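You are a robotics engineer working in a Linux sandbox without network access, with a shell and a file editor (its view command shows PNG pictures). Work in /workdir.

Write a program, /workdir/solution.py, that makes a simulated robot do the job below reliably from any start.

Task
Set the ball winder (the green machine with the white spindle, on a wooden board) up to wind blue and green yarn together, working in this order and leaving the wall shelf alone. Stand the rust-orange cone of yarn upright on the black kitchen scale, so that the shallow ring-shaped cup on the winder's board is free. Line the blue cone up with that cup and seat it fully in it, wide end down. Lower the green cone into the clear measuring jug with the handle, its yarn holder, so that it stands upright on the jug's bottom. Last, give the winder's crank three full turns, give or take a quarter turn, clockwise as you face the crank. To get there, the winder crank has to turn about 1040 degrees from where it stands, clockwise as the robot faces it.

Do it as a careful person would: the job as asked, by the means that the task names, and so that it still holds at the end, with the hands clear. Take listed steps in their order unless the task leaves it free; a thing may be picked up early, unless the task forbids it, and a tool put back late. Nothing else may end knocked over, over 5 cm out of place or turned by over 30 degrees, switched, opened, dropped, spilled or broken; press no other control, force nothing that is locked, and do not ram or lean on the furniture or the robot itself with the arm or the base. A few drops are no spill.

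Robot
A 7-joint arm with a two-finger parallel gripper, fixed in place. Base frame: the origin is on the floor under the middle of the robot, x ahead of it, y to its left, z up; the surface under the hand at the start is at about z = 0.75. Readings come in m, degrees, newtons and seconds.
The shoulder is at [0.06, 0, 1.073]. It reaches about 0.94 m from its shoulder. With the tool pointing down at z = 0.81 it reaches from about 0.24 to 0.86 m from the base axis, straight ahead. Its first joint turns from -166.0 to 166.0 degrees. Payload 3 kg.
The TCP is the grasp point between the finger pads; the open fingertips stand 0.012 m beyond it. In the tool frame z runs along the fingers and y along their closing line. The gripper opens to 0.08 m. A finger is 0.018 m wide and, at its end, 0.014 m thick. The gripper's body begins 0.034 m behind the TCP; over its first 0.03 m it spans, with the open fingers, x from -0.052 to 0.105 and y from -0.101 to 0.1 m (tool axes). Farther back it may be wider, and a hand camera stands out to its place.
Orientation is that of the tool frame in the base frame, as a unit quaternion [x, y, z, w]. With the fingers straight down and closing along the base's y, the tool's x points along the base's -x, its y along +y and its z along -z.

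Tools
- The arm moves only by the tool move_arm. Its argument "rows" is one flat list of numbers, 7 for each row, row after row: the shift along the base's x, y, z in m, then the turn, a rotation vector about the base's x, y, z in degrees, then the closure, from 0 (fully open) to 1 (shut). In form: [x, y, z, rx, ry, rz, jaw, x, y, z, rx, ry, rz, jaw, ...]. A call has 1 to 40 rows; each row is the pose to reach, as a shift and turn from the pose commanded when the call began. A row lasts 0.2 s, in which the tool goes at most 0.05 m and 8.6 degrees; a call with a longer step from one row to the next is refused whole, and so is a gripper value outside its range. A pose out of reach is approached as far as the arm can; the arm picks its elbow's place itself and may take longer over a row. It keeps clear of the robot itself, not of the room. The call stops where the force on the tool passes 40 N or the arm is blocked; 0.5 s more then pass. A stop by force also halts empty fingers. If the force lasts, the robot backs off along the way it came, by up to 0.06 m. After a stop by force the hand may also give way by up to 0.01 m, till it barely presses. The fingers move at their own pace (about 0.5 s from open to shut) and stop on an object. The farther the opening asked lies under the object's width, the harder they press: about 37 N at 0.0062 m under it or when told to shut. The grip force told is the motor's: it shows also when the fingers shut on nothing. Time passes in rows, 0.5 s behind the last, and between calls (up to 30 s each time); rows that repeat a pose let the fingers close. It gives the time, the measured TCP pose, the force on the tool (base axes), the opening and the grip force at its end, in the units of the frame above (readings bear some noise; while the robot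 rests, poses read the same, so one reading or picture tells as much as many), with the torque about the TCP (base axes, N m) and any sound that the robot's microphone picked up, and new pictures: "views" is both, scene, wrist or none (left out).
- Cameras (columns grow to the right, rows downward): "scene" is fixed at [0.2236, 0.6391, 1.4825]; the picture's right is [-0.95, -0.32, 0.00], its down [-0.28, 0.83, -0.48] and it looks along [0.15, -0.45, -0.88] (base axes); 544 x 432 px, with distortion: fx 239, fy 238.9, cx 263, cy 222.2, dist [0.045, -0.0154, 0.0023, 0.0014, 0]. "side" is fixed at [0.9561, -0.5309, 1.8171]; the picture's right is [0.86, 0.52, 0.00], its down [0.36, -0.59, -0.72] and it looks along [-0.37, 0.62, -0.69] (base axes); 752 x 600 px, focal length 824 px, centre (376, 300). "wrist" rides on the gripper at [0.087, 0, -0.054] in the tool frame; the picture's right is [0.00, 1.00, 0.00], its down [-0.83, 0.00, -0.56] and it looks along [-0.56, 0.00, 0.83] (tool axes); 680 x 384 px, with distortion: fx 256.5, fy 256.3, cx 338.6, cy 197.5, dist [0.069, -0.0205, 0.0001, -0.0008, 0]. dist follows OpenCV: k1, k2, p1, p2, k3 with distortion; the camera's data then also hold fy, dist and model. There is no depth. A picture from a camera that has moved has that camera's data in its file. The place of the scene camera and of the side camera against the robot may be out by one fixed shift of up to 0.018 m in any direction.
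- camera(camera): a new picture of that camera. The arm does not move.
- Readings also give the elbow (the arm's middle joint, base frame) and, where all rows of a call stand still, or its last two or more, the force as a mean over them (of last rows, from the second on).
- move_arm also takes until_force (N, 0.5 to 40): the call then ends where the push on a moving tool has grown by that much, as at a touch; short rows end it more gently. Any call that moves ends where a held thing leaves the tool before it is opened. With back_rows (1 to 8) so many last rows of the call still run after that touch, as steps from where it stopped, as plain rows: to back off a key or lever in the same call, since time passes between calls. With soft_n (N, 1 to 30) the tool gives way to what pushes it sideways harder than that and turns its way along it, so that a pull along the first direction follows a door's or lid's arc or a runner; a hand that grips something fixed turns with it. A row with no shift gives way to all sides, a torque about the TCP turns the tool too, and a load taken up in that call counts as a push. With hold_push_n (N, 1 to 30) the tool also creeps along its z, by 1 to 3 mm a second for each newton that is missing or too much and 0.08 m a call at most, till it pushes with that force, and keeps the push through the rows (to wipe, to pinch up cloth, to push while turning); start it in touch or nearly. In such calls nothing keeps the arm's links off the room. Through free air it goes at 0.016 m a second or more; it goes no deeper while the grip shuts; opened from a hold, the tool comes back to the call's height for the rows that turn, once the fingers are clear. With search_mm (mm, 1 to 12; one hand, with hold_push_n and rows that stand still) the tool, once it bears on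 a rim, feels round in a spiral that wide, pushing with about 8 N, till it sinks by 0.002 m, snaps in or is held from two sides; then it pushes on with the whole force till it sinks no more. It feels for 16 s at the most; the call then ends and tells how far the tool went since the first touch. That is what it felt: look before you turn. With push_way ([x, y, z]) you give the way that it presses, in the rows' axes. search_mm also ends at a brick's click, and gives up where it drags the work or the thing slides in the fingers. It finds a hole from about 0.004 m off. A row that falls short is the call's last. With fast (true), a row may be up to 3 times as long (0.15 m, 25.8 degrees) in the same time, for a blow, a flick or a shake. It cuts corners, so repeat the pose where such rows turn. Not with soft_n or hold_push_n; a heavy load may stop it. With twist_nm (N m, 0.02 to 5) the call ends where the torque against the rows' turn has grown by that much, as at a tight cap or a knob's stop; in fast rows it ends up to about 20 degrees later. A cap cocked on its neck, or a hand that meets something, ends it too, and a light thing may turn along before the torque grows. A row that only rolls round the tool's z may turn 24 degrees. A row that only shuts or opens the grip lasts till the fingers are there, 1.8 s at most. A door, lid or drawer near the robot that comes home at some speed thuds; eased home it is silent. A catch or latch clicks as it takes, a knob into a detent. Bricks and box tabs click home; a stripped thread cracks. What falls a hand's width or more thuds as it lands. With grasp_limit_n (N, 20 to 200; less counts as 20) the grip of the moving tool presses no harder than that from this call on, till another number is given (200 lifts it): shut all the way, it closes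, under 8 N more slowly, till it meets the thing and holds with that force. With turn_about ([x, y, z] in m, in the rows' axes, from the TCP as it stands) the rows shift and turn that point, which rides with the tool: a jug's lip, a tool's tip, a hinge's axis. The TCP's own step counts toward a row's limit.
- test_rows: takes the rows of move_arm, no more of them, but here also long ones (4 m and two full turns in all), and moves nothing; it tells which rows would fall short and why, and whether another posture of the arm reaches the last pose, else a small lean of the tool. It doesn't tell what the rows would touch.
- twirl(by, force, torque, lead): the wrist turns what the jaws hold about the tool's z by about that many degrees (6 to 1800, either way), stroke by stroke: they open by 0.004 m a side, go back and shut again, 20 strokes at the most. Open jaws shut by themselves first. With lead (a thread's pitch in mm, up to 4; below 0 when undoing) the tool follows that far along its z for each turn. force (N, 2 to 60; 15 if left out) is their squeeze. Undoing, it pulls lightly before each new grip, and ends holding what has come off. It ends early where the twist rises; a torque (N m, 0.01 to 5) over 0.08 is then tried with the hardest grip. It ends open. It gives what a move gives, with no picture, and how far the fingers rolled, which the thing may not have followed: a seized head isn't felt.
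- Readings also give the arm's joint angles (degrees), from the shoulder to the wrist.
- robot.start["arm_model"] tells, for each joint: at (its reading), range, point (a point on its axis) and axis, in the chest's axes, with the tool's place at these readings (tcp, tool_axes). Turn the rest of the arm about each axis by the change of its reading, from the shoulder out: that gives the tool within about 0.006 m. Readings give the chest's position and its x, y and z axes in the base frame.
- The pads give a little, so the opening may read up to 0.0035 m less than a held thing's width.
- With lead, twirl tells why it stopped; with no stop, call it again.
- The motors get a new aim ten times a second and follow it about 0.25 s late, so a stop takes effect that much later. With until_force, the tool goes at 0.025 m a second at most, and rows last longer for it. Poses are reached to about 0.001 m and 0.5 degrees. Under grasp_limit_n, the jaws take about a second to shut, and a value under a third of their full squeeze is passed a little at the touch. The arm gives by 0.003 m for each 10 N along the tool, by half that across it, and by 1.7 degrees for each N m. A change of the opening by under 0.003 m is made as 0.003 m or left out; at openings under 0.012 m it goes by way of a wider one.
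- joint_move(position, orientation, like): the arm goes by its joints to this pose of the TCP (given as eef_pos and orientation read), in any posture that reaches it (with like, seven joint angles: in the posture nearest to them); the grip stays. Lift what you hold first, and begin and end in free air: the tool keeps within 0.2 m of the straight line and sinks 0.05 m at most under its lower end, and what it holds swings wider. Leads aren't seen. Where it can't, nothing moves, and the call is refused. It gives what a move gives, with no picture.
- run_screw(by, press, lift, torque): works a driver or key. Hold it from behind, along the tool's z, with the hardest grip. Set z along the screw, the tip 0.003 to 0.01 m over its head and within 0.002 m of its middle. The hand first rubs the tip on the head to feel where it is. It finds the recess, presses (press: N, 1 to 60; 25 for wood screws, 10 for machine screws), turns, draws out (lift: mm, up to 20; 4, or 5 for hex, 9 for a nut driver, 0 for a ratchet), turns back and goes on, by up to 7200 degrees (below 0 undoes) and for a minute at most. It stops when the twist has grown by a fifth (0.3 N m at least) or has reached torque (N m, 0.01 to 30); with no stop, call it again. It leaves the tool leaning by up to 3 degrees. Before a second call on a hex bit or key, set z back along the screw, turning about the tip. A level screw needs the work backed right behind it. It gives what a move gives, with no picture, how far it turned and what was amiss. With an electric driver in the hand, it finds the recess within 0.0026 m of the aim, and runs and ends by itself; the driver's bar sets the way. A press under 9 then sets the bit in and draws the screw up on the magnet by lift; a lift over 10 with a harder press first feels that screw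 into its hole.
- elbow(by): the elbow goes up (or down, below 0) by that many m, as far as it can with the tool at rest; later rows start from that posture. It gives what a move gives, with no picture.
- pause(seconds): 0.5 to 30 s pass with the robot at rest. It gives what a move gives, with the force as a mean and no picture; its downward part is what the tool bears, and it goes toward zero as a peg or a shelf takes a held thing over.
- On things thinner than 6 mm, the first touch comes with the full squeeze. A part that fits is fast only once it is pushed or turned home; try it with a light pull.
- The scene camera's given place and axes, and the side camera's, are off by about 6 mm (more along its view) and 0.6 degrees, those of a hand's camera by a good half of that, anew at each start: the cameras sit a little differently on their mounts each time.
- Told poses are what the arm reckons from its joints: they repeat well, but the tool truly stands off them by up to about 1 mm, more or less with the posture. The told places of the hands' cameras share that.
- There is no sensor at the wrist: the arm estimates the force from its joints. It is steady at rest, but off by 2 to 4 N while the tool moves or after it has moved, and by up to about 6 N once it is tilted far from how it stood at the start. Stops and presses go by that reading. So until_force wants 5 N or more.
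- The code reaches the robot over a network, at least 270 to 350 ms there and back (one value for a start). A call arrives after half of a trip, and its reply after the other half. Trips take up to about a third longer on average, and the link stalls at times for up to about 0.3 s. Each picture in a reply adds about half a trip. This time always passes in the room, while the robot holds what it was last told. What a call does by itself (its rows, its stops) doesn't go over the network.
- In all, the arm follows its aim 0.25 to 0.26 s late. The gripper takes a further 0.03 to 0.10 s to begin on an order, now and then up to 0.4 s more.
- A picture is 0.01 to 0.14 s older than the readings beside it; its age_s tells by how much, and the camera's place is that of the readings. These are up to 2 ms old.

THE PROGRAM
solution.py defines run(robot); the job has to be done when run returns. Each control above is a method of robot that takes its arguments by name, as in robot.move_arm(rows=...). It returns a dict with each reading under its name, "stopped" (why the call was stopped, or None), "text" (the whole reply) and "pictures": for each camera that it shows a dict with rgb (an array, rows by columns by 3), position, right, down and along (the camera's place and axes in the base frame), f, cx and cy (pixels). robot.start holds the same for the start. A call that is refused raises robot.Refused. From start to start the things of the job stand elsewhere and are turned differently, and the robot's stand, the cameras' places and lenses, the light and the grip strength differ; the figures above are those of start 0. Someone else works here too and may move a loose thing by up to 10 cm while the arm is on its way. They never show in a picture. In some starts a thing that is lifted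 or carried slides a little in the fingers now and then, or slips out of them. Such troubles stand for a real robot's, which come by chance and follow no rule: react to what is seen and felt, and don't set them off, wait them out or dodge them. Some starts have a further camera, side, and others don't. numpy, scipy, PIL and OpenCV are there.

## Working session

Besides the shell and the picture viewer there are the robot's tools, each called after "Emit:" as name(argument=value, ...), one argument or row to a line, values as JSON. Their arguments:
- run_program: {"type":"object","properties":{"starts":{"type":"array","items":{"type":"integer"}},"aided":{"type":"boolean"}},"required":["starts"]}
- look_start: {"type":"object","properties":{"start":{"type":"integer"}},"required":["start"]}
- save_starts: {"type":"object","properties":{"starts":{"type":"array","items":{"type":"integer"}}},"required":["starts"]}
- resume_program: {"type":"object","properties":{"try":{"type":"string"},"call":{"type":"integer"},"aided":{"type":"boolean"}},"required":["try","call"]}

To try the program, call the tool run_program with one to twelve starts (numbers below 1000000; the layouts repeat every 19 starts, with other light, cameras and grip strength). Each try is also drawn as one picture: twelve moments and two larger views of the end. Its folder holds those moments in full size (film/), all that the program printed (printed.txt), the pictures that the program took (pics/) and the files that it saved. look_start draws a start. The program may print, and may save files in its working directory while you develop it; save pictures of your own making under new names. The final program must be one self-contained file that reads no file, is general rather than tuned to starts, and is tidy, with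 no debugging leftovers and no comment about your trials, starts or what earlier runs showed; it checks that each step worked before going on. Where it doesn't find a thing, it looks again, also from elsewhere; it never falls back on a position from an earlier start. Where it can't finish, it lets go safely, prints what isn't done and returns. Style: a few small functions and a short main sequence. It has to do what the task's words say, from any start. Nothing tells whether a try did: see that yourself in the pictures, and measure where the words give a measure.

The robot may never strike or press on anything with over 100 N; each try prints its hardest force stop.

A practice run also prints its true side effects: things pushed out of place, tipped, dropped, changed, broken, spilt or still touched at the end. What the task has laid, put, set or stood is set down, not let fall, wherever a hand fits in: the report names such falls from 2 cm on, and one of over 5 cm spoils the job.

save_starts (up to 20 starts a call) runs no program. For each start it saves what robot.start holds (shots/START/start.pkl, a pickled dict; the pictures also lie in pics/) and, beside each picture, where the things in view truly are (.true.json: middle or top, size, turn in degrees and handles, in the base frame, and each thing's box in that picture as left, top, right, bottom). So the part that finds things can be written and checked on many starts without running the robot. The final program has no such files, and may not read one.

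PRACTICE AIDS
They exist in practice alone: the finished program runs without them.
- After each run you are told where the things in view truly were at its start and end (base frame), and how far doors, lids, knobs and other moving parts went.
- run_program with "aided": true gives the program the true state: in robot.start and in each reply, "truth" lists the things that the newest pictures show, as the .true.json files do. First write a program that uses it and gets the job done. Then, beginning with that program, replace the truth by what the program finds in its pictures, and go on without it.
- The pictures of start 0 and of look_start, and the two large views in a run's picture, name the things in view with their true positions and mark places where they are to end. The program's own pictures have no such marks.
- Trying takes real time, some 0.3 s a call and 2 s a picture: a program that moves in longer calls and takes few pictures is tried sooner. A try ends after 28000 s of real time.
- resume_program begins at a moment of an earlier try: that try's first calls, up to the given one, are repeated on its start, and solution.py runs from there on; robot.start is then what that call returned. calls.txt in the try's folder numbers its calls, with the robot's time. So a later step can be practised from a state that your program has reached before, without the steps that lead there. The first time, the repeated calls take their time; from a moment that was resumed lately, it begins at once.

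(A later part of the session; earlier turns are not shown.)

Emit:
run_program(
  starts=[30041,30042,30043,30044,30045,30046,30047,30048,30049],
)

```text
start 30041: the program ran to its end; ended at 415 s after 187 calls; force stops 0; side effects: none; picture: runs/068_start30041/film.png
truly, at the start (base frame, m): cone of yarn middle [0.935, -0.08, 0.825], turned -90.0 degrees; kitchen scale pan top [0.758, 0.48, 0.768], turned -90.0 degrees; cone of yarn middle [0.417, 0.212, 0.809], turned 18.0 degrees; cone cup of the ball winder top [0.935, -0.08, 0.766], turned -90.0 degrees; cone of yarn middle [0.576, 0.181, 0.809], turned -54.0 degrees; dye jug top [0.484, 0.454, 0.754], turned 176.0 degrees; winder crank middle [0.676, -0.099, 0.83], turned to 40.0 degrees (shut 0.0, open 360.0); counter key middle [0.65, 0.032, 0.807], slid to -0.0 (shut 0.0, open 0.005); number wheel middle [0.646, 0.054, 0.777], turned to -0.0 degrees (shut 0.0, open 360.0); row counter middle [0.65, 0.05, 0.775], turned -90.0 degrees; winder spindle middle [0.785, -0.08, 0.838], turned to 200.0 degrees (shut 0.0, open 360.0)
truly, at the end (base frame, m): cone of yarn middle [0.765, 0.491, 0.827], turned -100.0 degrees; kitchen scale pan top [0.758, 0.48, 0.768], turned -90.0 degrees; cone of yarn middle [0.934, -0.08, 0.825], turned -111.0 degrees; cone cup of the ball winder top [0.935, -0.08, 0.766], turned -90.0 degrees; cone of yarn middle [0.483, 0.455, 0.813], turned -47.0 degrees; dye jug top [0.484, 0.455, 0.754], turned 175.0 degrees; winder crank middle [0.676, -0.088, 0.836], turned to 1096.7 degrees (shut 0.0, open 360.0); winder spindle middle [0.785, -0.08, 0.838], turned to 5483.4 degrees (shut 0.0, open 360.0); counter key middle [0.65, 0.032, 0.807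], slid to -0.0 (shut 0.0, open 0.005); lap loom middle [0.81, -0.31, 0.767], turned -90.0 degrees; row counter middle [0.65, 0.05, 0.775], turned -90.0 degrees; number wheel middle [0.646, 0.054, 0.777], turned to -0.0 degrees (shut 0.0, open 360.0); yellow weft row middle [0.822, -0.31, 0.781], slid to 0.06 (shut 0.0, open 0.09); stirring stick middle [0.865, 0.047, 1.235], turned -90.0 degrees; weaving comb middle [0.81, 0.06, 0.755], turned -90.0 degrees; tape measure middle [0.94, -0.1, 1.263], turned -90.0 degrees
truly, parts that move: winder crank turns from 0 (shut) to 360 (open) degrees: 40 at the start, 40 to 1096.7 on the way, 1096.7 at the end; counter key slides from 0 (shut) to 5 (open) mm: -0 at the start, -0 to -0 on the way, -0 at the end; number wheel turns from 0 (shut) to 360 (open) degrees: -0 at the start, -0 to -0 on the way, -0 at the end; winder spindle turns from 0 (shut) to 360 (open) degrees: 200 at the start, 200 to 5483.4 on the way, 5483.4 at the end; kitchen scale tare button slides from 0 (shut) to 2 (open) mm: -0 at the start, -0 to -0 on the way, -0 at the end; mister trigger turns from 0 (shut) to 20 (open) degrees: -0 at the start, -0 to -0 on the way, -0 at the end; yellow weft row slides from 0 (shut) to 90 (open) mm: 60 at the start, 60 to 60 on the way, 60 at the end; carder feed roller turns from 0 (shut) to 360 (open) degrees: 0 at the start, 0 to 0 on the way, 0 at the end
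done: rust cone onto the scale
done: blue cone into the cup
done: green cone into the jug
done: three turns of the crank

start 30042: the program ran to its end; ended at 373 s after 169 calls; force stops 0; side effects: none; picture: runs/068_start30042/film.png
truly, at the start (base frame, m): cone of yarn middle [0.859, 0.392, 0.825], turned -45.0 degrees; kitchen scale pan top [0.338, 0.663, 0.768], turned -45.0 degrees; cone of yarn middle [0.535, 0.161, 0.809], turned 79.0 degrees; cone cup of the ball winder top [0.859, 0.392, 0.766], turned -45.0 degrees; cone of yarn middle [0.296, 0.212, 0.809], turned -111.0 degrees; dye jug top [0.157, 0.416, 0.754], turned -132.0 degrees; winder crank middle [0.689, 0.196, 0.83], turned to 40.0 degrees (shut 0.0, open 360.0); measuring jug middle [0.147, 0.405, 0.822], turned -132.0 degrees; stirring stick middle [0.719, 0.433, 1.235], turned -45.0 degrees; index card middle [0.421, 0.449, 0.75], turned -45.0 degrees; counter key middle [0.578, 0.27, 0.807], slid to -0.0 (shut 0.0, open 0.005); kitchen scale tare button middle [0.303, 0.551, 0.769], slid to -0.0 (shut 0.0, open 0.002); glass storage jar middle [0.636, 0.636, 1.312], turned -45.0 degrees; number wheel middle [0.56, 0.283, 0.777], turned to -0.0 degrees (shut 0.0, open 360.0); row counter middle [0.566, 0.283, 0.775], turned -45.0 degrees; cone of yarn middle [0.543, 0.727, 1.289], turned -45.0 degrees
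truly, at the end (base frame, m): cone of yarn middle [0.338, 0.663, 0.827], turned -64.0 degrees; kitchen scale pan top [0.338, 0.663, 0.768], turned -45.0 degrees; cone of yarn middle [0.857, 0.392, 0.825], turned 166.0 degrees; cone cup of the ball winder top [0.859, 0.392, 0.766], turned -45.0 degrees; cone of yarn middle [0.157, 0.418, 0.813], turned -97.0 degrees; dye jug top [0.156, 0.416, 0.754], turned -133.0 degrees; winder crank middle [0.683, 0.203, 0.836], turned to 1098.5 degrees (shut 0.0, open 360.0); winder spindle middle [0.753, 0.286, 0.838], turned to 5492.3 degrees (shut 0.0, open 360.0); counter key middle [0.578, 0.27, 0.807], slid to -0.0 (shut 0.0, open 0.005); lap loom middle [0.933, 0.141, 0.767], turned -45.0 degrees; row counter middle [0.566, 0.283, 0.775], turned -45.0 degrees; number wheel middle [0.56, 0.283, 0.777], turned to -0.0 degrees (shut 0.0, open 360.0); yellow weft row middle [0.942, 0.15, 0.781], slid to 0.06 (shut 0.0, open 0.09); weaving comb middle [0.672, 0.403, 0.755], turned -45.0 degrees; stirring stick middle [0.719, 0.433, 1.235], turned -45.0 degrees; folded calico middle [0.993, -0.11, 0.755], its own corners [[0.883, -0.09, 0.753], [1.009, -0.219, 0.754], [1.015, -0.216, 0.759], [0.887, -0.089, 0.759]], 54% lying open
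truly, parts that move: winder crank turns from 0 (shut) to 360 (open) degrees: 40 at the start, 40 to 1098.5 on the way, 1098.5 at the end; counter key slides from 0 (shut) to 5 (open) mm: -0 at the start, -0 to -0 on the way, -0 at the end; kitchen scale tare button slides from 0 (shut) to 2 (open) mm: -0 at the start, -0 to -0 on the way, -0 at the end; number wheel turns from 0 (shut) to 360 (open) degrees: -0 at the start, -0 to -0 on the way, -0 at the end; mister trigger turns from 0 (shut) to 20 (open) degrees: -0 at the start, -0 to -0 on the way, -0 at the end; winder spindle turns from 0 (shut) to 360 (open) degrees: 200 at the start, 200 to 5492.3 on the way, 5492.3 at the end; yellow weft row slides from 0 (shut) to 90 (open) mm: 60 at the start, 60 to 60 on the way, 60 at the end; carder feed roller turns from 0 (shut) to 360 (open) degrees: 0 at the start, 0 to 0 on the way, 0 at the end
done: rust cone onto the scale
done: blue cone into the cup
done: green cone into the jug
done: three turns of the crank

start 30043: the program ran to its end; ended at 403 s after 183 calls; force stops 0; side effects: none; picture: runs/068_start30043/film.png
truly, at the start (base frame, m): cone of yarn middle [0.788, 0.463, 0.825], turned -45.0 degrees; kitchen scale pan top [0.267, 0.734, 0.768], turned -45.0 degrees; cone of yarn middle [0.532, 0.221, 0.809], turned -147.0 degrees; cone cup of the ball winder top [0.788, 0.463, 0.766], turned -45.0 degrees; cone of yarn middle [0.112, 0.357, 0.809], turned 154.0 degrees; dye jug top [0.271, 0.424, 0.754], turned -70.0 degrees; winder crank middle [0.618, 0.267, 0.83], turned to 40.0 degrees (shut 0.0, open 360.0); measuring jug middle [0.276, 0.41, 0.822], turned -70.0 degrees; sponge middle [-0.05, 0.573,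 0.766]; kitchen scale tare button middle [0.232, 0.622, 0.769], slid to -0.0 (shut 0.0, open 0.002); lock of wool middle [-0.173, 0.647, 0.76], turned -45.0 degrees; lock of wool middle [-0.135, 0.686, 0.76], turned -45.0 degrees; wire drum brush middle [-0.103, 0.753, 0.761], turned -45.0 degrees; index card middle [0.35, 0.52, 0.75], turned -45.0 degrees
truly, at the end (base frame, m): cone of yarn middle [0.269, 0.732, 0.827], turned -63.0 degrees; kitchen scale pan top [0.267, 0.734, 0.768], turned -45.0 degrees; cone of yarn middle [0.786, 0.463, 0.825], turned 11.0 degrees; cone cup of the ball winder top [0.788, 0.463, 0.766], turned -45.0 degrees; cone of yarn middle [0.27, 0.421, 0.813], turned 64.0 degrees; dye jug top [0.271, 0.424, 0.754], turned -70.0 degrees; winder crank middle [0.611, 0.275, 0.836], turned to 1095.6 degrees (shut 0.0, open 360.0); winder spindle middle [0.682, 0.357, 0.838], turned to 5477.8 degrees (shut 0.0, open 360.0); counter key middle [0.508, 0.341, 0.807], slid to -0.0 (shut 0.0, open 0.005); lap loom middle [0.863, 0.212, 0.767], turned -45.0 degrees; row counter middle [0.495, 0.354, 0.775], turned -45.0 degrees; number wheel middle [0.489, 0.354, 0.777], turned to -0.0 degrees (shut 0.0, open 360.0); yellow weft row middle [0.871, 0.221, 0.781], slid to 0.06 (shut 0.0, open 0.09); stirring stick middle [0.649, 0.504, 1.235], turned -45.0 degrees; weaving comb middle [0.601, 0.474, 0.755], turned -45.0 degrees; tape measure middle [0.806, 0.453, 1.263], turned -45.0 degrees
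truly, parts that move: winder crank turns from 0 (shut) to 360 (open) degrees: 40 at the start, 40 to 1095.6 on the way, 1095.6 at the end; kitchen scale tare button slides from 0 (shut) to 2 (open) mm: -0 at the start, -0 to -0 on the way, -0 at the end; counter key slides from 0 (shut) to 5 (open) mm: -0 at the start, -0 to -0 on the way, -0 at the end; number wheel turns from 0 (shut) to 360 (open) degrees: -0 at the start, -0 to -0 on the way, -0 at the end; winder spindle turns from 0 (shut) to 360 (open) degrees: 200 at the start, 200 to 5477.8 on the way, 5477.8 at the end; mister trigger turns from 0 (shut) to 20 (open) degrees: -0 at the start, -0 to -0 on the way, -0 at the end; carder feed roller turns from 0 (shut) to 360 (open) degrees: 0 at the start, 0 to 0 on the way, 0 at the end; button box lid turns from 0 (shut) to 100 (open) degrees: -0 at the start, -0 to -0 on the way, -0 at the end
done: rust cone onto the scale
done: blue cone into the cup
done: green cone into the jug
done: three turns of the crank

start 30044: the program ran to its end; ended at 517 s after 235 calls; force stops 0; side effects: none; picture: runs/068_start30044/film.png
truly, at the start (base frame, m): cone of yarn middle [0.859, 0.393, 0.825], turned -45.0 degrees; kitchen scale pan top [0.338, 0.663, 0.768], turned -45.0 degrees; cone of yarn middle [0.444, 0.044, 0.809], turned -115.0 degrees; cone cup of the ball winder top [0.859, 0.393, 0.766], turned -45.0 degrees; cone of yarn middle [0.371, 0.244, 0.809], turned 52.0 degrees; dye jug top [0.233, 0.316, 0.754], turned 172.0 degrees; winder crank middle [0.689, 0.196, 0.83], turned to 40.0 degrees (shut 0.0, open 360.0); measuring jug middle [0.218, 0.318, 0.822], turned 172.0 degrees; kitchen scale tare button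 middle [0.303, 0.551, 0.769], slid to -0.0 (shut 0.0, open 0.002); index card middle [0.421, 0.449, 0.75], turned -45.0 degrees; sponge middle [0.021, 0.502, 0.766]; kitchen scale middle [0.325, 0.651, 0.759], turned -45.0 degrees; ink pad middle [0.516, 0.559, 0.758], turned -45.0 degrees; counter key middle [0.578, 0.27, 0.807], slid to -0.0 (shut 0.0, open 0.005); number wheel middle [0.56, 0.283, 0.777], turned to -0.0 degrees (shut 0.0, open 360.0); row counter middle [0.566, 0.283, 0.775], turned -45.0 degrees
truly, at the end (base frame, m): cone of yarn middle [0.338, 0.662, 0.827], turned -64.0 degrees; kitchen scale pan top [0.338, 0.663, 0.768], turned -45.0 degrees; cone of yarn middle [0.859, 0.393, 0.825], turned -21.0 degrees; cone cup of the ball winder top [0.859, 0.393, 0.766], turned -45.0 degrees; cone of yarn middle [0.234, 0.316, 0.813], turned -66.0 degrees; dye jug top [0.233, 0.316, 0.754], turned 172.0 degrees; winder crank middle [0.682, 0.204, 0.836], turned to 1095.9 degrees (shut 0.0, open 360.0); winder spindle middle [0.753, 0.287, 0.838], turned to 5479.4 degrees (shut 0.0, open 360.0); counter key middle [0.578, 0.27, 0.807], slid to -0.0 (shut 0.0, open 0.005); lap loom middle [0.933, 0.142, 0.767], turned -45.0 degrees; row counter middle [0.566, 0.283, 0.775], turned -45.0 degrees; yellow weft row middle [0.942, 0.151, 0.781], slid to 0.06 (shut 0.0, open 0.09); number wheel middle [0.56, 0.283, 0.777], turned to -0.0 degrees (shut 0.0, open 360.0); weaving comb middle [0.672, 0.403, 0.755], turned -45.0 degrees; stirring stick middle [0.719, 0.433, 1.235], turned -45.0 degrees; folded calico middle [0.993, -0.11, 0.755], its own corners [[0.883, -0.09, 0.753], [1.009, -0.218, 0.754], [1.015, -0.215, 0.759], [0.887, -0.089, 0.759]],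 54% lying open
truly, parts that move: winder crank turns from 0 (shut) to 360 (open) degrees: 40 at the start, 40 to 1095.9 on the way, 1095.9 at the end; kitchen scale tare button slides from 0 (shut) to 2 (open) mm: -0 at the start, -0 to -0 on the way, -0 at the end; counter key slides from 0 (shut) to 5 (open) mm: -0 at the start, -0 to -0 on the way, -0 at the end; number wheel turns from 0 (shut) to 360 (open) degrees: -0 at the start, -0 to -0 on the way, -0 at the end; mister trigger turns from 0 (shut) to 20 (open) degrees: -0 at the start, -0 to -0 on the way, -0 at the end; winder spindle turns from 0 (shut) to 360 (open) degrees: 200 at the start, 200 to 5479.4 on the way, 5479.4 at the end; carder feed roller turns from 0 (shut) to 360 (open) degrees: 0 at the start, 0 to 0 on the way, 0 at the end; carder drum crank turns from 0 (shut) to 360 (open) degrees: 0 at the start, 0 to 0 on the way, 0 at the end
done: rust cone onto the scale
the blue cone slipped out of the fingers
the blue cone slipped out of the fingers
done: blue cone into the cup
done: green cone into the jug
done: three turns of the crank

start 30045: the program ran to its end; ended at 404 s after 176 calls; force stops 0; side effects: none; picture: runs/068_start30045/film.png
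truly, at the start (base frame, m): cone of yarn middle [0.835, 0.02, 0.825], turned -90.0 degrees; kitchen scale pan top [0.658, 0.58, 0.768], turned -90.0 degrees; cone of yarn middle [0.41, 0.221, 0.809], turned -132.0 degrees; cone cup of the ball winder top [0.835, 0.02, 0.766], turned -90.0 degrees; cone of yarn middle [0.359, 0.334, 0.809], turned 143.0 degrees; dye jug top [0.399, 0.549, 0.754], turned 173.0 degrees; winder crank middle [0.576, 0.001, 0.83], turned to 40.0 degrees (shut 0.0, open 360.0); measuring jug middle [0.385, 0.551, 0.822], turned 173.0 degrees
truly, at the end (base frame, m): cone of yarn middle [0.659, 0.578, 0.827], turned -8.0 degrees; kitchen scale pan top [0.658, 0.58, 0.768], turned -90.0 degrees; cone of yarn middle [0.836, 0.02, 0.825], turned -163.0 degrees; cone cup of the ball winder top [0.835, 0.02, 0.766], turned -90.0 degrees; cone of yarn middle [0.399, 0.551, 0.813], turned -138.0 degrees; dye jug top [0.399, 0.549, 0.754], turned 173.0 degrees; winder crank middle [0.576, 0.01, 0.836], turned to 1098.8 degrees (shut 0.0, open 360.0); winder spindle middle [0.685, 0.02, 0.838], turned to 5494.0 degrees (shut 0.0, open 360.0); counter key middle [0.55, 0.132, 0.807], slid to -0.0 (shut 0.0, open 0.005); number wheel middle [0.546, 0.154, 0.777], turned to -0.0 degrees (shut 0.0, open 360.0); row counter middle [0.55, 0.15, 0.775], turned -90.0 degrees; weaving comb middle [0.71, 0.16, 0.755], turned -90.0 degrees; lap loom middle [0.71, -0.21, 0.767], turned -90.0 degrees; yellow weft row middle [0.722, -0.21, 0.781], slid to 0.06 (shut 0.0, open 0.09); stirring stick middle [0.765, 0.147, 1.235], turned -90.0 degrees; rubber stamp middle [0.77, 0.26, 0.789], turned -90.0 degrees
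truly, parts that move: winder crank turns from 0 (shut) to 360 (open) degrees: 40 at the start, 40 to 1098.8 on the way, 1098.8 at the end; counter key slides from 0 (shut) to 5 (open) mm: -0 at the start, -0 to -0 on the way, -0 at the end; winder spindle turns from 0 (shut) to 360 (open) degrees: 200 at the start, 200 to 5494 on the way, 5494 at the end; number wheel turns from 0 (shut) to 360 (open) degrees: -0 at the start, -0 to -0 on the way, -0 at the end; kitchen scale tare button slides from 0 (shut) to 2 (open) mm: -0 at the start, -0 to -0 on the way, -0 at the end; yellow weft row slides from 0 (shut) to 90 (open) mm: 60 at the start, 60 to 60 on the way, 60 at the end; mister trigger turns from 0 (shut) to 20 (open) degrees: -0 at the start, -0 to -0 on the way, -0 at the end; carder feed roller turns from 0 (shut) to 360 (open) degrees: 0 at the start, 0 to 0 on the way, 0 at the end
done: rust cone onto the scale
done: blue cone into the cup
done: green cone into the jug
done: three turns of the crank

start 30046: the program ran to its end; ended at 383 s after 170 calls; force stops 0; side effects: none; picture: runs/068_start30046/film.png
truly, at the start (base frame, m): cone of yarn middle [0.859, 0.393, 0.825], turned -45.0 degrees; kitchen scale pan top [0.338, 0.663, 0.768], turned -45.0 degrees; cone of yarn middle [0.568, 0.15, 0.809], turned 86.0 degrees; cone cup of the ball winder top [0.859, 0.393, 0.766], turned -45.0 degrees; cone of yarn middle [0.349, 0.299, 0.809], turned -86.0 degrees; dye jug top [0.158, 0.408, 0.754], turned -6.0 degrees; winder crank middle [0.689, 0.196, 0.83], turned to 40.0 degrees (shut 0.0, open 360.0); measuring jug middle [0.172, 0.407, 0.822], turned -6.0 degrees; sponge middle [0.021, 0.502, 0.766];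 kitchen scale tare button middle [0.303, 0.551, 0.769], slid to -0.0 (shut 0.0, open 0.002); index card middle [0.421, 0.449, 0.75], turned -45.0 degrees; kitchen scale middle [0.325, 0.651, 0.759], turned -45.0 degrees; lock of wool middle [-0.064, 0.615, 0.76], turned -45.0 degrees; lock of wool middle [-0.103, 0.576, 0.76], turned -45.0 degrees; wire drum brush middle [-0.032, 0.682, 0.761], turned -45.0 degrees
truly, at the end (base frame, m): cone of yarn middle [0.34, 0.662, 0.827], turned -64.0 degrees; kitchen scale pan top [0.338, 0.663, 0.768], turned -45.0 degrees; cone of yarn middle [0.859, 0.393, 0.825], turned 165.0 degrees; cone cup of the ball winder top [0.859, 0.393, 0.766], turned -45.0 degrees; cone of yarn middle [0.157, 0.407, 0.813], turned -86.0 degrees; dye jug top [0.157, 0.408, 0.754], turned -6.0 degrees; winder crank middle [0.682, 0.203, 0.836], turned to 1097.6 degrees (shut 0.0, open 360.0); winder spindle middle [0.753, 0.287, 0.838], turned to 5487.9 degrees (shut 0.0, open 360.0); counter key middle [0.578, 0.27, 0.807], slid to -0.0 (shut 0.0, open 0.005); lap loom middle [0.933, 0.142, 0.767], turned -45.0 degrees; row counter middle [0.566, 0.283, 0.775], turned -45.0 degrees; number wheel middle [0.56, 0.283, 0.777], turned to -0.0 degrees (shut 0.0, open 360.0); yellow weft row middle [0.942, 0.151, 0.781], slid to 0.06 (shut 0.0, open 0.09); weaving comb middle [0.672, 0.403, 0.755], turned -45.0 degrees; stirring stick middle [0.719, 0.433, 1.235], turned -45.0 degrees; rubber stamp middle [0.643, 0.516, 0.789], turned -45.0 degrees
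truly, parts that move: winder crank turns from 0 (shut) to 360 (open) degrees: 40 at the start, 40 to 1097.6 on the way, 1097.6 at the end; kitchen scale tare button slides from 0 (shut) to 2 (open) mm: -0 at the start, -0 to -0 on the way, -0 at the end; counter key slides from 0 (shut) to 5 (open) mm: -0 at the start, -0 to -0 on the way, -0 at the end; number wheel turns from 0 (shut) to 360 (open) degrees: -0 at the start, -0 to -0 on the way, -0 at the end; winder spindle turns from 0 (shut) to 360 (open) degrees: 200 at the start, 200 to 5487.9 on the way, 5487.9 at the end; button box lid turns from 0 (shut) to 100 (open) degrees: -0 at the start, -0 to -0 on the way, -0 at the end; carder feed roller turns from 0 (shut) to 360 (open) degrees: 0 at the start, 0 to 0 on the way, 0 at the end; carder drum crank turns from 0 (shut) to 360 (open) degrees: 0 at the start, 0 to 0 on the way, 0 at the end
done: rust cone onto the scale
done: blue cone into the cup
done: green cone into the jug
done: three turns of the crank

start 30047: the program ran to its end; ended at 392 s after 174 calls; force stops 0; side effects: none; picture: runs/068_start30047/film.png
truly, at the start (base frame, m): cone of yarn middle [0.718, 0.534, 0.825], turned -45.0 degrees; kitchen scale pan top [0.196, 0.805, 0.768], turned -45.0 degrees; cone of yarn middle [0.39, 0.289, 0.809], turned 174.0 degrees; cone cup of the ball winder top [0.718, 0.534, 0.766], turned -45.0 degrees; cone of yarn middle [0.143, 0.369, 0.809], turned -23.0 degrees; dye jug top [0.01, 0.544, 0.754], turned 63.0 degrees; winder crank middle [0.548, 0.338, 0.83], turned to 40.0 degrees (shut 0.0, open 360.0); counter key middle [0.437, 0.412, 0.807], slid to -0.0 (shut 0.0, open 0.005); number wheel middle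 [0.418, 0.425, 0.777], turned to -0.0 degrees (shut 0.0, open 360.0); winder spindle middle [0.611, 0.428, 0.838], turned to 200.0 degrees (shut 0.0, open 360.0); row counter middle [0.424, 0.424, 0.775], turned -45.0 degrees; stirring stick middle [0.578, 0.575, 1.235], turned -45.0 degrees
truly, at the end (base frame, m): cone of yarn middle [0.194, 0.806, 0.827], turned -58.0 degrees; kitchen scale pan top [0.196, 0.805, 0.768], turned -45.0 degrees; cone of yarn middle [0.717, 0.536, 0.825], turned -105.0 degrees; cone cup of the ball winder top [0.718, 0.534, 0.766], turned -45.0 degrees; cone of yarn middle [0.008, 0.545, 0.813], turned 22.0 degrees; dye jug top [0.01, 0.544, 0.754], turned 63.0 degrees; winder crank middle [0.54, 0.345, 0.836], turned to 1096.6 degrees (shut 0.0, open 360.0); winder spindle middle [0.611, 0.428, 0.838], turned to 5482.8 degrees (shut 0.0, open 360.0); counter key middle [0.437, 0.412, 0.807], slid to -0.0 (shut 0.0, open 0.005); lap loom middle [0.792, 0.283, 0.767], turned -45.0 degrees; row counter middle [0.424, 0.424, 0.775], turned -45.0 degrees; number wheel middle [0.418, 0.425, 0.777], turned to -0.0 degrees (shut 0.0, open 360.0); yellow weft row middle [0.801, 0.292, 0.781], slid to 0.06 (shut 0.0, open 0.09); stirring stick middle [0.578, 0.575, 1.235], turned -45.0 degrees; weaving comb middle [0.53, 0.545, 0.755], turned -45.0 degrees; tape measure middle [0.735, 0.523, 1.263], turned -45.0 degrees
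truly, parts that move: winder crank turns from 0 (shut) to 360 (open) degrees: 40 at the start, 40 to 1096.6 on the way, 1096.6 at the end; counter key slides from 0 (shut) to 5 (open) mm: -0 at the start, -0 to -0 on the way, -0 at the end; number wheel turns from 0 (shut) to 360 (open) degrees: -0 at the start, -0 to -0 on the way, -0 at the end; winder spindle turns from 0 (shut) to 360 (open) degrees: 200 at the start, 200 to 5482.8 on the way, 5482.8 at the end; kitchen scale tare button slides from 0 (shut) to 2 (open) mm: -0 at the start, -0 to -0 on the way, -0 at the end; button box lid turns from 0 (shut) to 100 (open) degrees: -0 at the start, -0 to -0 on the way, -0 at the end; mister trigger turns from 0 (shut) to 20 (open) degrees: -0 at the start, -0 to -0 on the way, -0 at the end; carder feed roller turns from 0 (shut) to 360 (open) degrees: 0 at the start, 0 to 0 on the way, 0 at the end
done: rust cone onto the scale
done: blue cone into the cup
done: green cone into the jug
done: three turns of the crank

start 30048: the program ran to its end; ended at 427 s after 189 calls; force stops 0; side effects: none; picture: runs/068_start30048/film.png
truly, at the start (base frame, m): cone of yarn middle [0.859, 0.392, 0.825], turned -45.0 degrees; kitchen scale pan top [0.338, 0.663, 0.768], turned -45.0 degrees; cone of yarn middle [0.544, -0.054, 0.809], turned 127.0 degrees; cone cup of the ball winder top [0.859, 0.392, 0.766], turned -45.0 degrees; cone of yarn middle [0.461, 0.113, 0.809], turned -83.0 degrees; winder crank middle [0.689, 0.196, 0.83], turned to 40.0 degrees (shut 0.0, open 360.0); counter key middle [0.578, 0.27, 0.807], slid to -0.0 (shut 0.0, open 0.005); measuring jug middle [0.3, 0.283, 0.822], turned 169.0 degrees; number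 wheel middle [0.56, 0.283, 0.777], turned to -0.0 degrees (shut 0.0, open 360.0); row counter middle [0.566, 0.283, 0.775], turned -45.0 degrees
truly, at the end (base frame, m): cone of yarn middle [0.339, 0.663, 0.827], turned -64.0 degrees; kitchen scale pan top [0.338, 0.663, 0.768], turned -45.0 degrees; cone of yarn middle [0.859, 0.392, 0.825], turned -118.0 degrees; cone cup of the ball winder top [0.859, 0.392, 0.766], turned -45.0 degrees; cone of yarn middle [0.314, 0.28, 0.813], turned -101.0 degrees; winder crank middle [0.682, 0.203, 0.836], turned to 1096.3 degrees (shut 0.0, open 360.0); winder spindle middle [0.753, 0.286, 0.838], turned to 5481.4 degrees (shut 0.0, open 360.0); counter key middle [0.578, 0.27, 0.807], slid to -0.0 (shut 0.0, open 0.005); lap loom middle [0.933, 0.141, 0.767], turned -45.0 degrees; row counter middle [0.566, 0.283, 0.775], turned -45.0 degrees; number wheel middle [0.56, 0.283, 0.777], turned to -0.0 degrees (shut 0.0, open 360.0); yellow weft row middle [0.942, 0.15, 0.781], slid to 0.06 (shut 0.0, open 0.09); weaving comb middle [0.672, 0.403, 0.755], turned -45.0 degrees; stirring stick middle [0.719, 0.433, 1.235], turned -45.0 degrees; folded calico middle [0.993, -0.11, 0.755], its own corners [[0.883, -0.09, 0.753], [1.009, -0.219, 0.754], [1.015, -0.216, 0.759], [0.887, -0.089, 0.759]], 54% lying open; rubber stamp middle [0.643, 0.516, 0.789], turned -45.0 degrees
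truly, parts that move: winder crank turns from 0 (shut) to 360 (open) degrees: 40 at the start, 40 to 1096.3 on the way, 1096.3 at the end; counter key slides from 0 (shut) to 5 (open) mm: -0 at the start, -0 to -0 on the way, -0 at the end; number wheel turns from 0 (shut) to 360 (open) degrees: -0 at the start, -0 to -0 on the way, -0 at the end; kitchen scale tare button slides from 0 (shut) to 2 (open) mm: -0 at the start, -0 to -0 on the way, -0 at the end; mister trigger turns from 0 (shut) to 20 (open) degrees: -0 at the start, -0 to -0 on the way, -0 at the end; winder spindle turns from 0 (shut) to 360 (open) degrees: 200 at the start, 200 to 5481.4 on the way, 5481.4 at the end; carder feed roller turns from 0 (shut) to 360 (open) degrees: 0 at the start, 0 to 0 on the way, 0 at the end; carder drum crank turns from 0 (shut) to 360 (open) degrees: 0 at the start, 0 to 0 on the way, 0 at the end
done: rust cone onto the scale
done: blue cone into the cup
the green cone slipped out of the fingers
done: green cone into the jug
done: three turns of the crank

start 30049: the program ran to its end; ended at 418 s after 193 calls; force stops 0; side effects: none; picture: runs/068_start30049/film.png
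truly, at the start (base frame, m): cone of yarn middle [0.885, -0.28, 0.825], turned -90.0 degrees; kitchen scale pan top [0.708, 0.28, 0.768], turned -90.0 degrees; cone of yarn middle [0.347, -0.055, 0.809], turned 167.0 degrees; cone cup of the ball winder top [0.885, -0.28, 0.766], turned -90.0 degrees; cone of yarn middle [0.376, 0.044, 0.809], turned 91.0 degrees; dye jug top [0.358, 0.262, 0.754], turned -99.0 degrees; winder crank middle [0.626, -0.299, 0.83], turned to 40.0 degrees (shut 0.0, open 360.0)
truly, at the end (base frame, m): cone of yarn middle [0.708, 0.28, 0.827], turned -108.0 degrees; kitchen scale pan top [0.708, 0.28, 0.768], turned -90.0 degrees; cone of yarn middle [0.886, -0.28, 0.825], turned 20.0 degrees; cone cup of the ball winder top [0.885, -0.28, 0.766], turned -90.0 degrees; cone of yarn middle [0.36, 0.262, 0.813], turned 42.0 degrees; dye jug top [0.358, 0.262, 0.754], turned -99.0 degrees; winder crank middle [0.626, -0.288, 0.836], turned to 1096.5 degrees (shut 0.0, open 360.0); winder spindle middle [0.735, -0.28, 0.838], turned to 5482.3 degrees (shut 0.0, open 360.0); counter key middle [0.6, -0.168, 0.807], slid to -0.0 (shut 0.0, open 0.005); lap loom middle [0.76, -0.51, 0.767], turned -90.0 degrees; row counter middle [0.6, -0.15, 0.775], turned -90.0 degrees; number wheel middle [0.596, -0.146, 0.777], turned to -0.0 degrees (shut 0.0, open 360.0); yellow weft row middle [0.772, -0.51, 0.781], slid to 0.06 (shut 0.0, open 0.09); weaving comb middle [0.76, -0.14, 0.755], turned -90.0 degrees; stirring stick middle [0.815, -0.153, 1.235], turned -90.0 degrees; folded calico middle [0.624, -0.73, 0.755], its own corners [[0.561, -0.638, 0.753], [0.559, -0.818, 0.754], [0.565, -0.82, 0.759], [0.564, -0.64, 0.759]], 54% lying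 open
truly, parts that move: winder crank turns from 0 (shut) to 360 (open) degrees: 40 at the start, 40 to 1096.5 on the way, 1096.5 at the end; counter key slides from 0 (shut) to 5 (open) mm: -0 at the start, -0 to -0 on the way, -0 at the end; number wheel turns from 0 (shut) to 360 (open) degrees: -0 at the start, -0 to -0 on the way, -0 at the end; kitchen scale tare button slides from 0 (shut) to 2 (open) mm: -0 at the start, -0 to -0 on the way, -0 at the end; mister trigger turns from 0 (shut) to 20 (open) degrees: -0 at the start, -0 to -0 on the way, -0 at the end; winder spindle turns from 0 (shut) to 360 (open) degrees: 200 at the start, 200 to 5482.3 on the way, 5482.3 at the end; button box lid turns from 0 (shut) to 100 (open) degrees: -0 at the start, -0 to -0 on the way, -0 at the end; carder feed roller turns from 0 (shut) to 360 (open) degrees: 0 at the start, 0 to 0 on the way, 0 at the end
done: rust cone onto the scale
done: blue cone into the cup
done: green cone into the jug
done: three turns of the crank
```

```bash
cd /workdir && python3 - <<'E'
import cv2,numpy as np
ims=[cv2.imread(f'runs/{d}/film.png')[600:1000,60:580] for d in('061_start30038','061_start30039','068_start30048')]
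cv2.imwrite('v/a.png',np.hstack(ims))
E
cmp solution.py runs/068_start30049/solution.py && echo same; cat runs/061_*/printed.txt runs/068_*/printed.txt | sort | uniq -c; grep -l slipped runs/061_*/printed.txt runs/068_*/printed.txt | wc -l
```

```text
same
     19 done: blue cone into the cup
     19 done: green cone into the jug
     19 done: rust cone onto the scale
     19 done: three turns of the crank
      6 the blue cone slipped out of the fingers
      4 the green cone slipped out of the fingers
5
```

View /workdir/v/a.png

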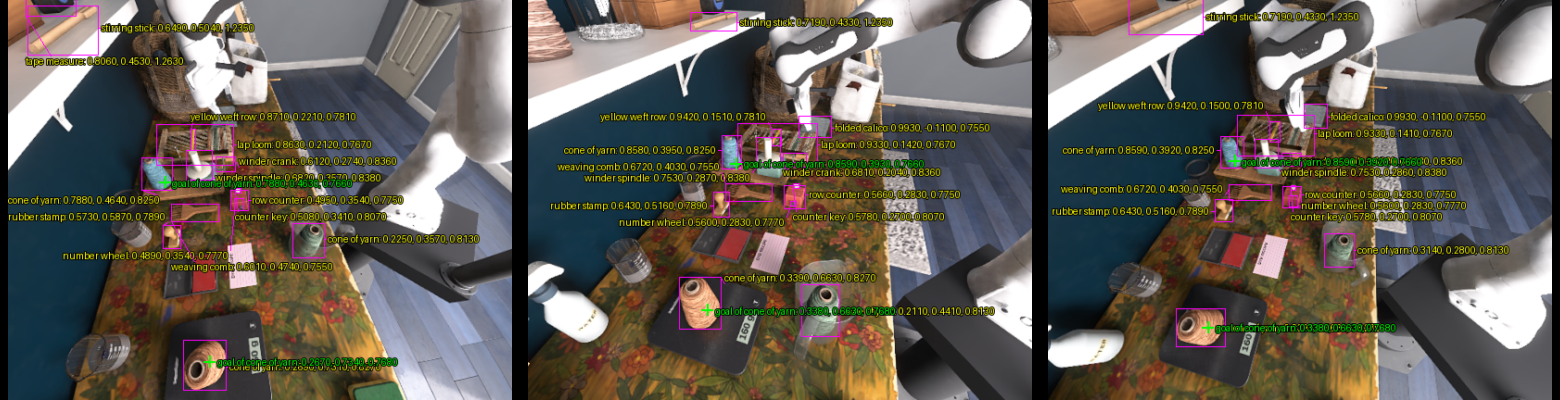

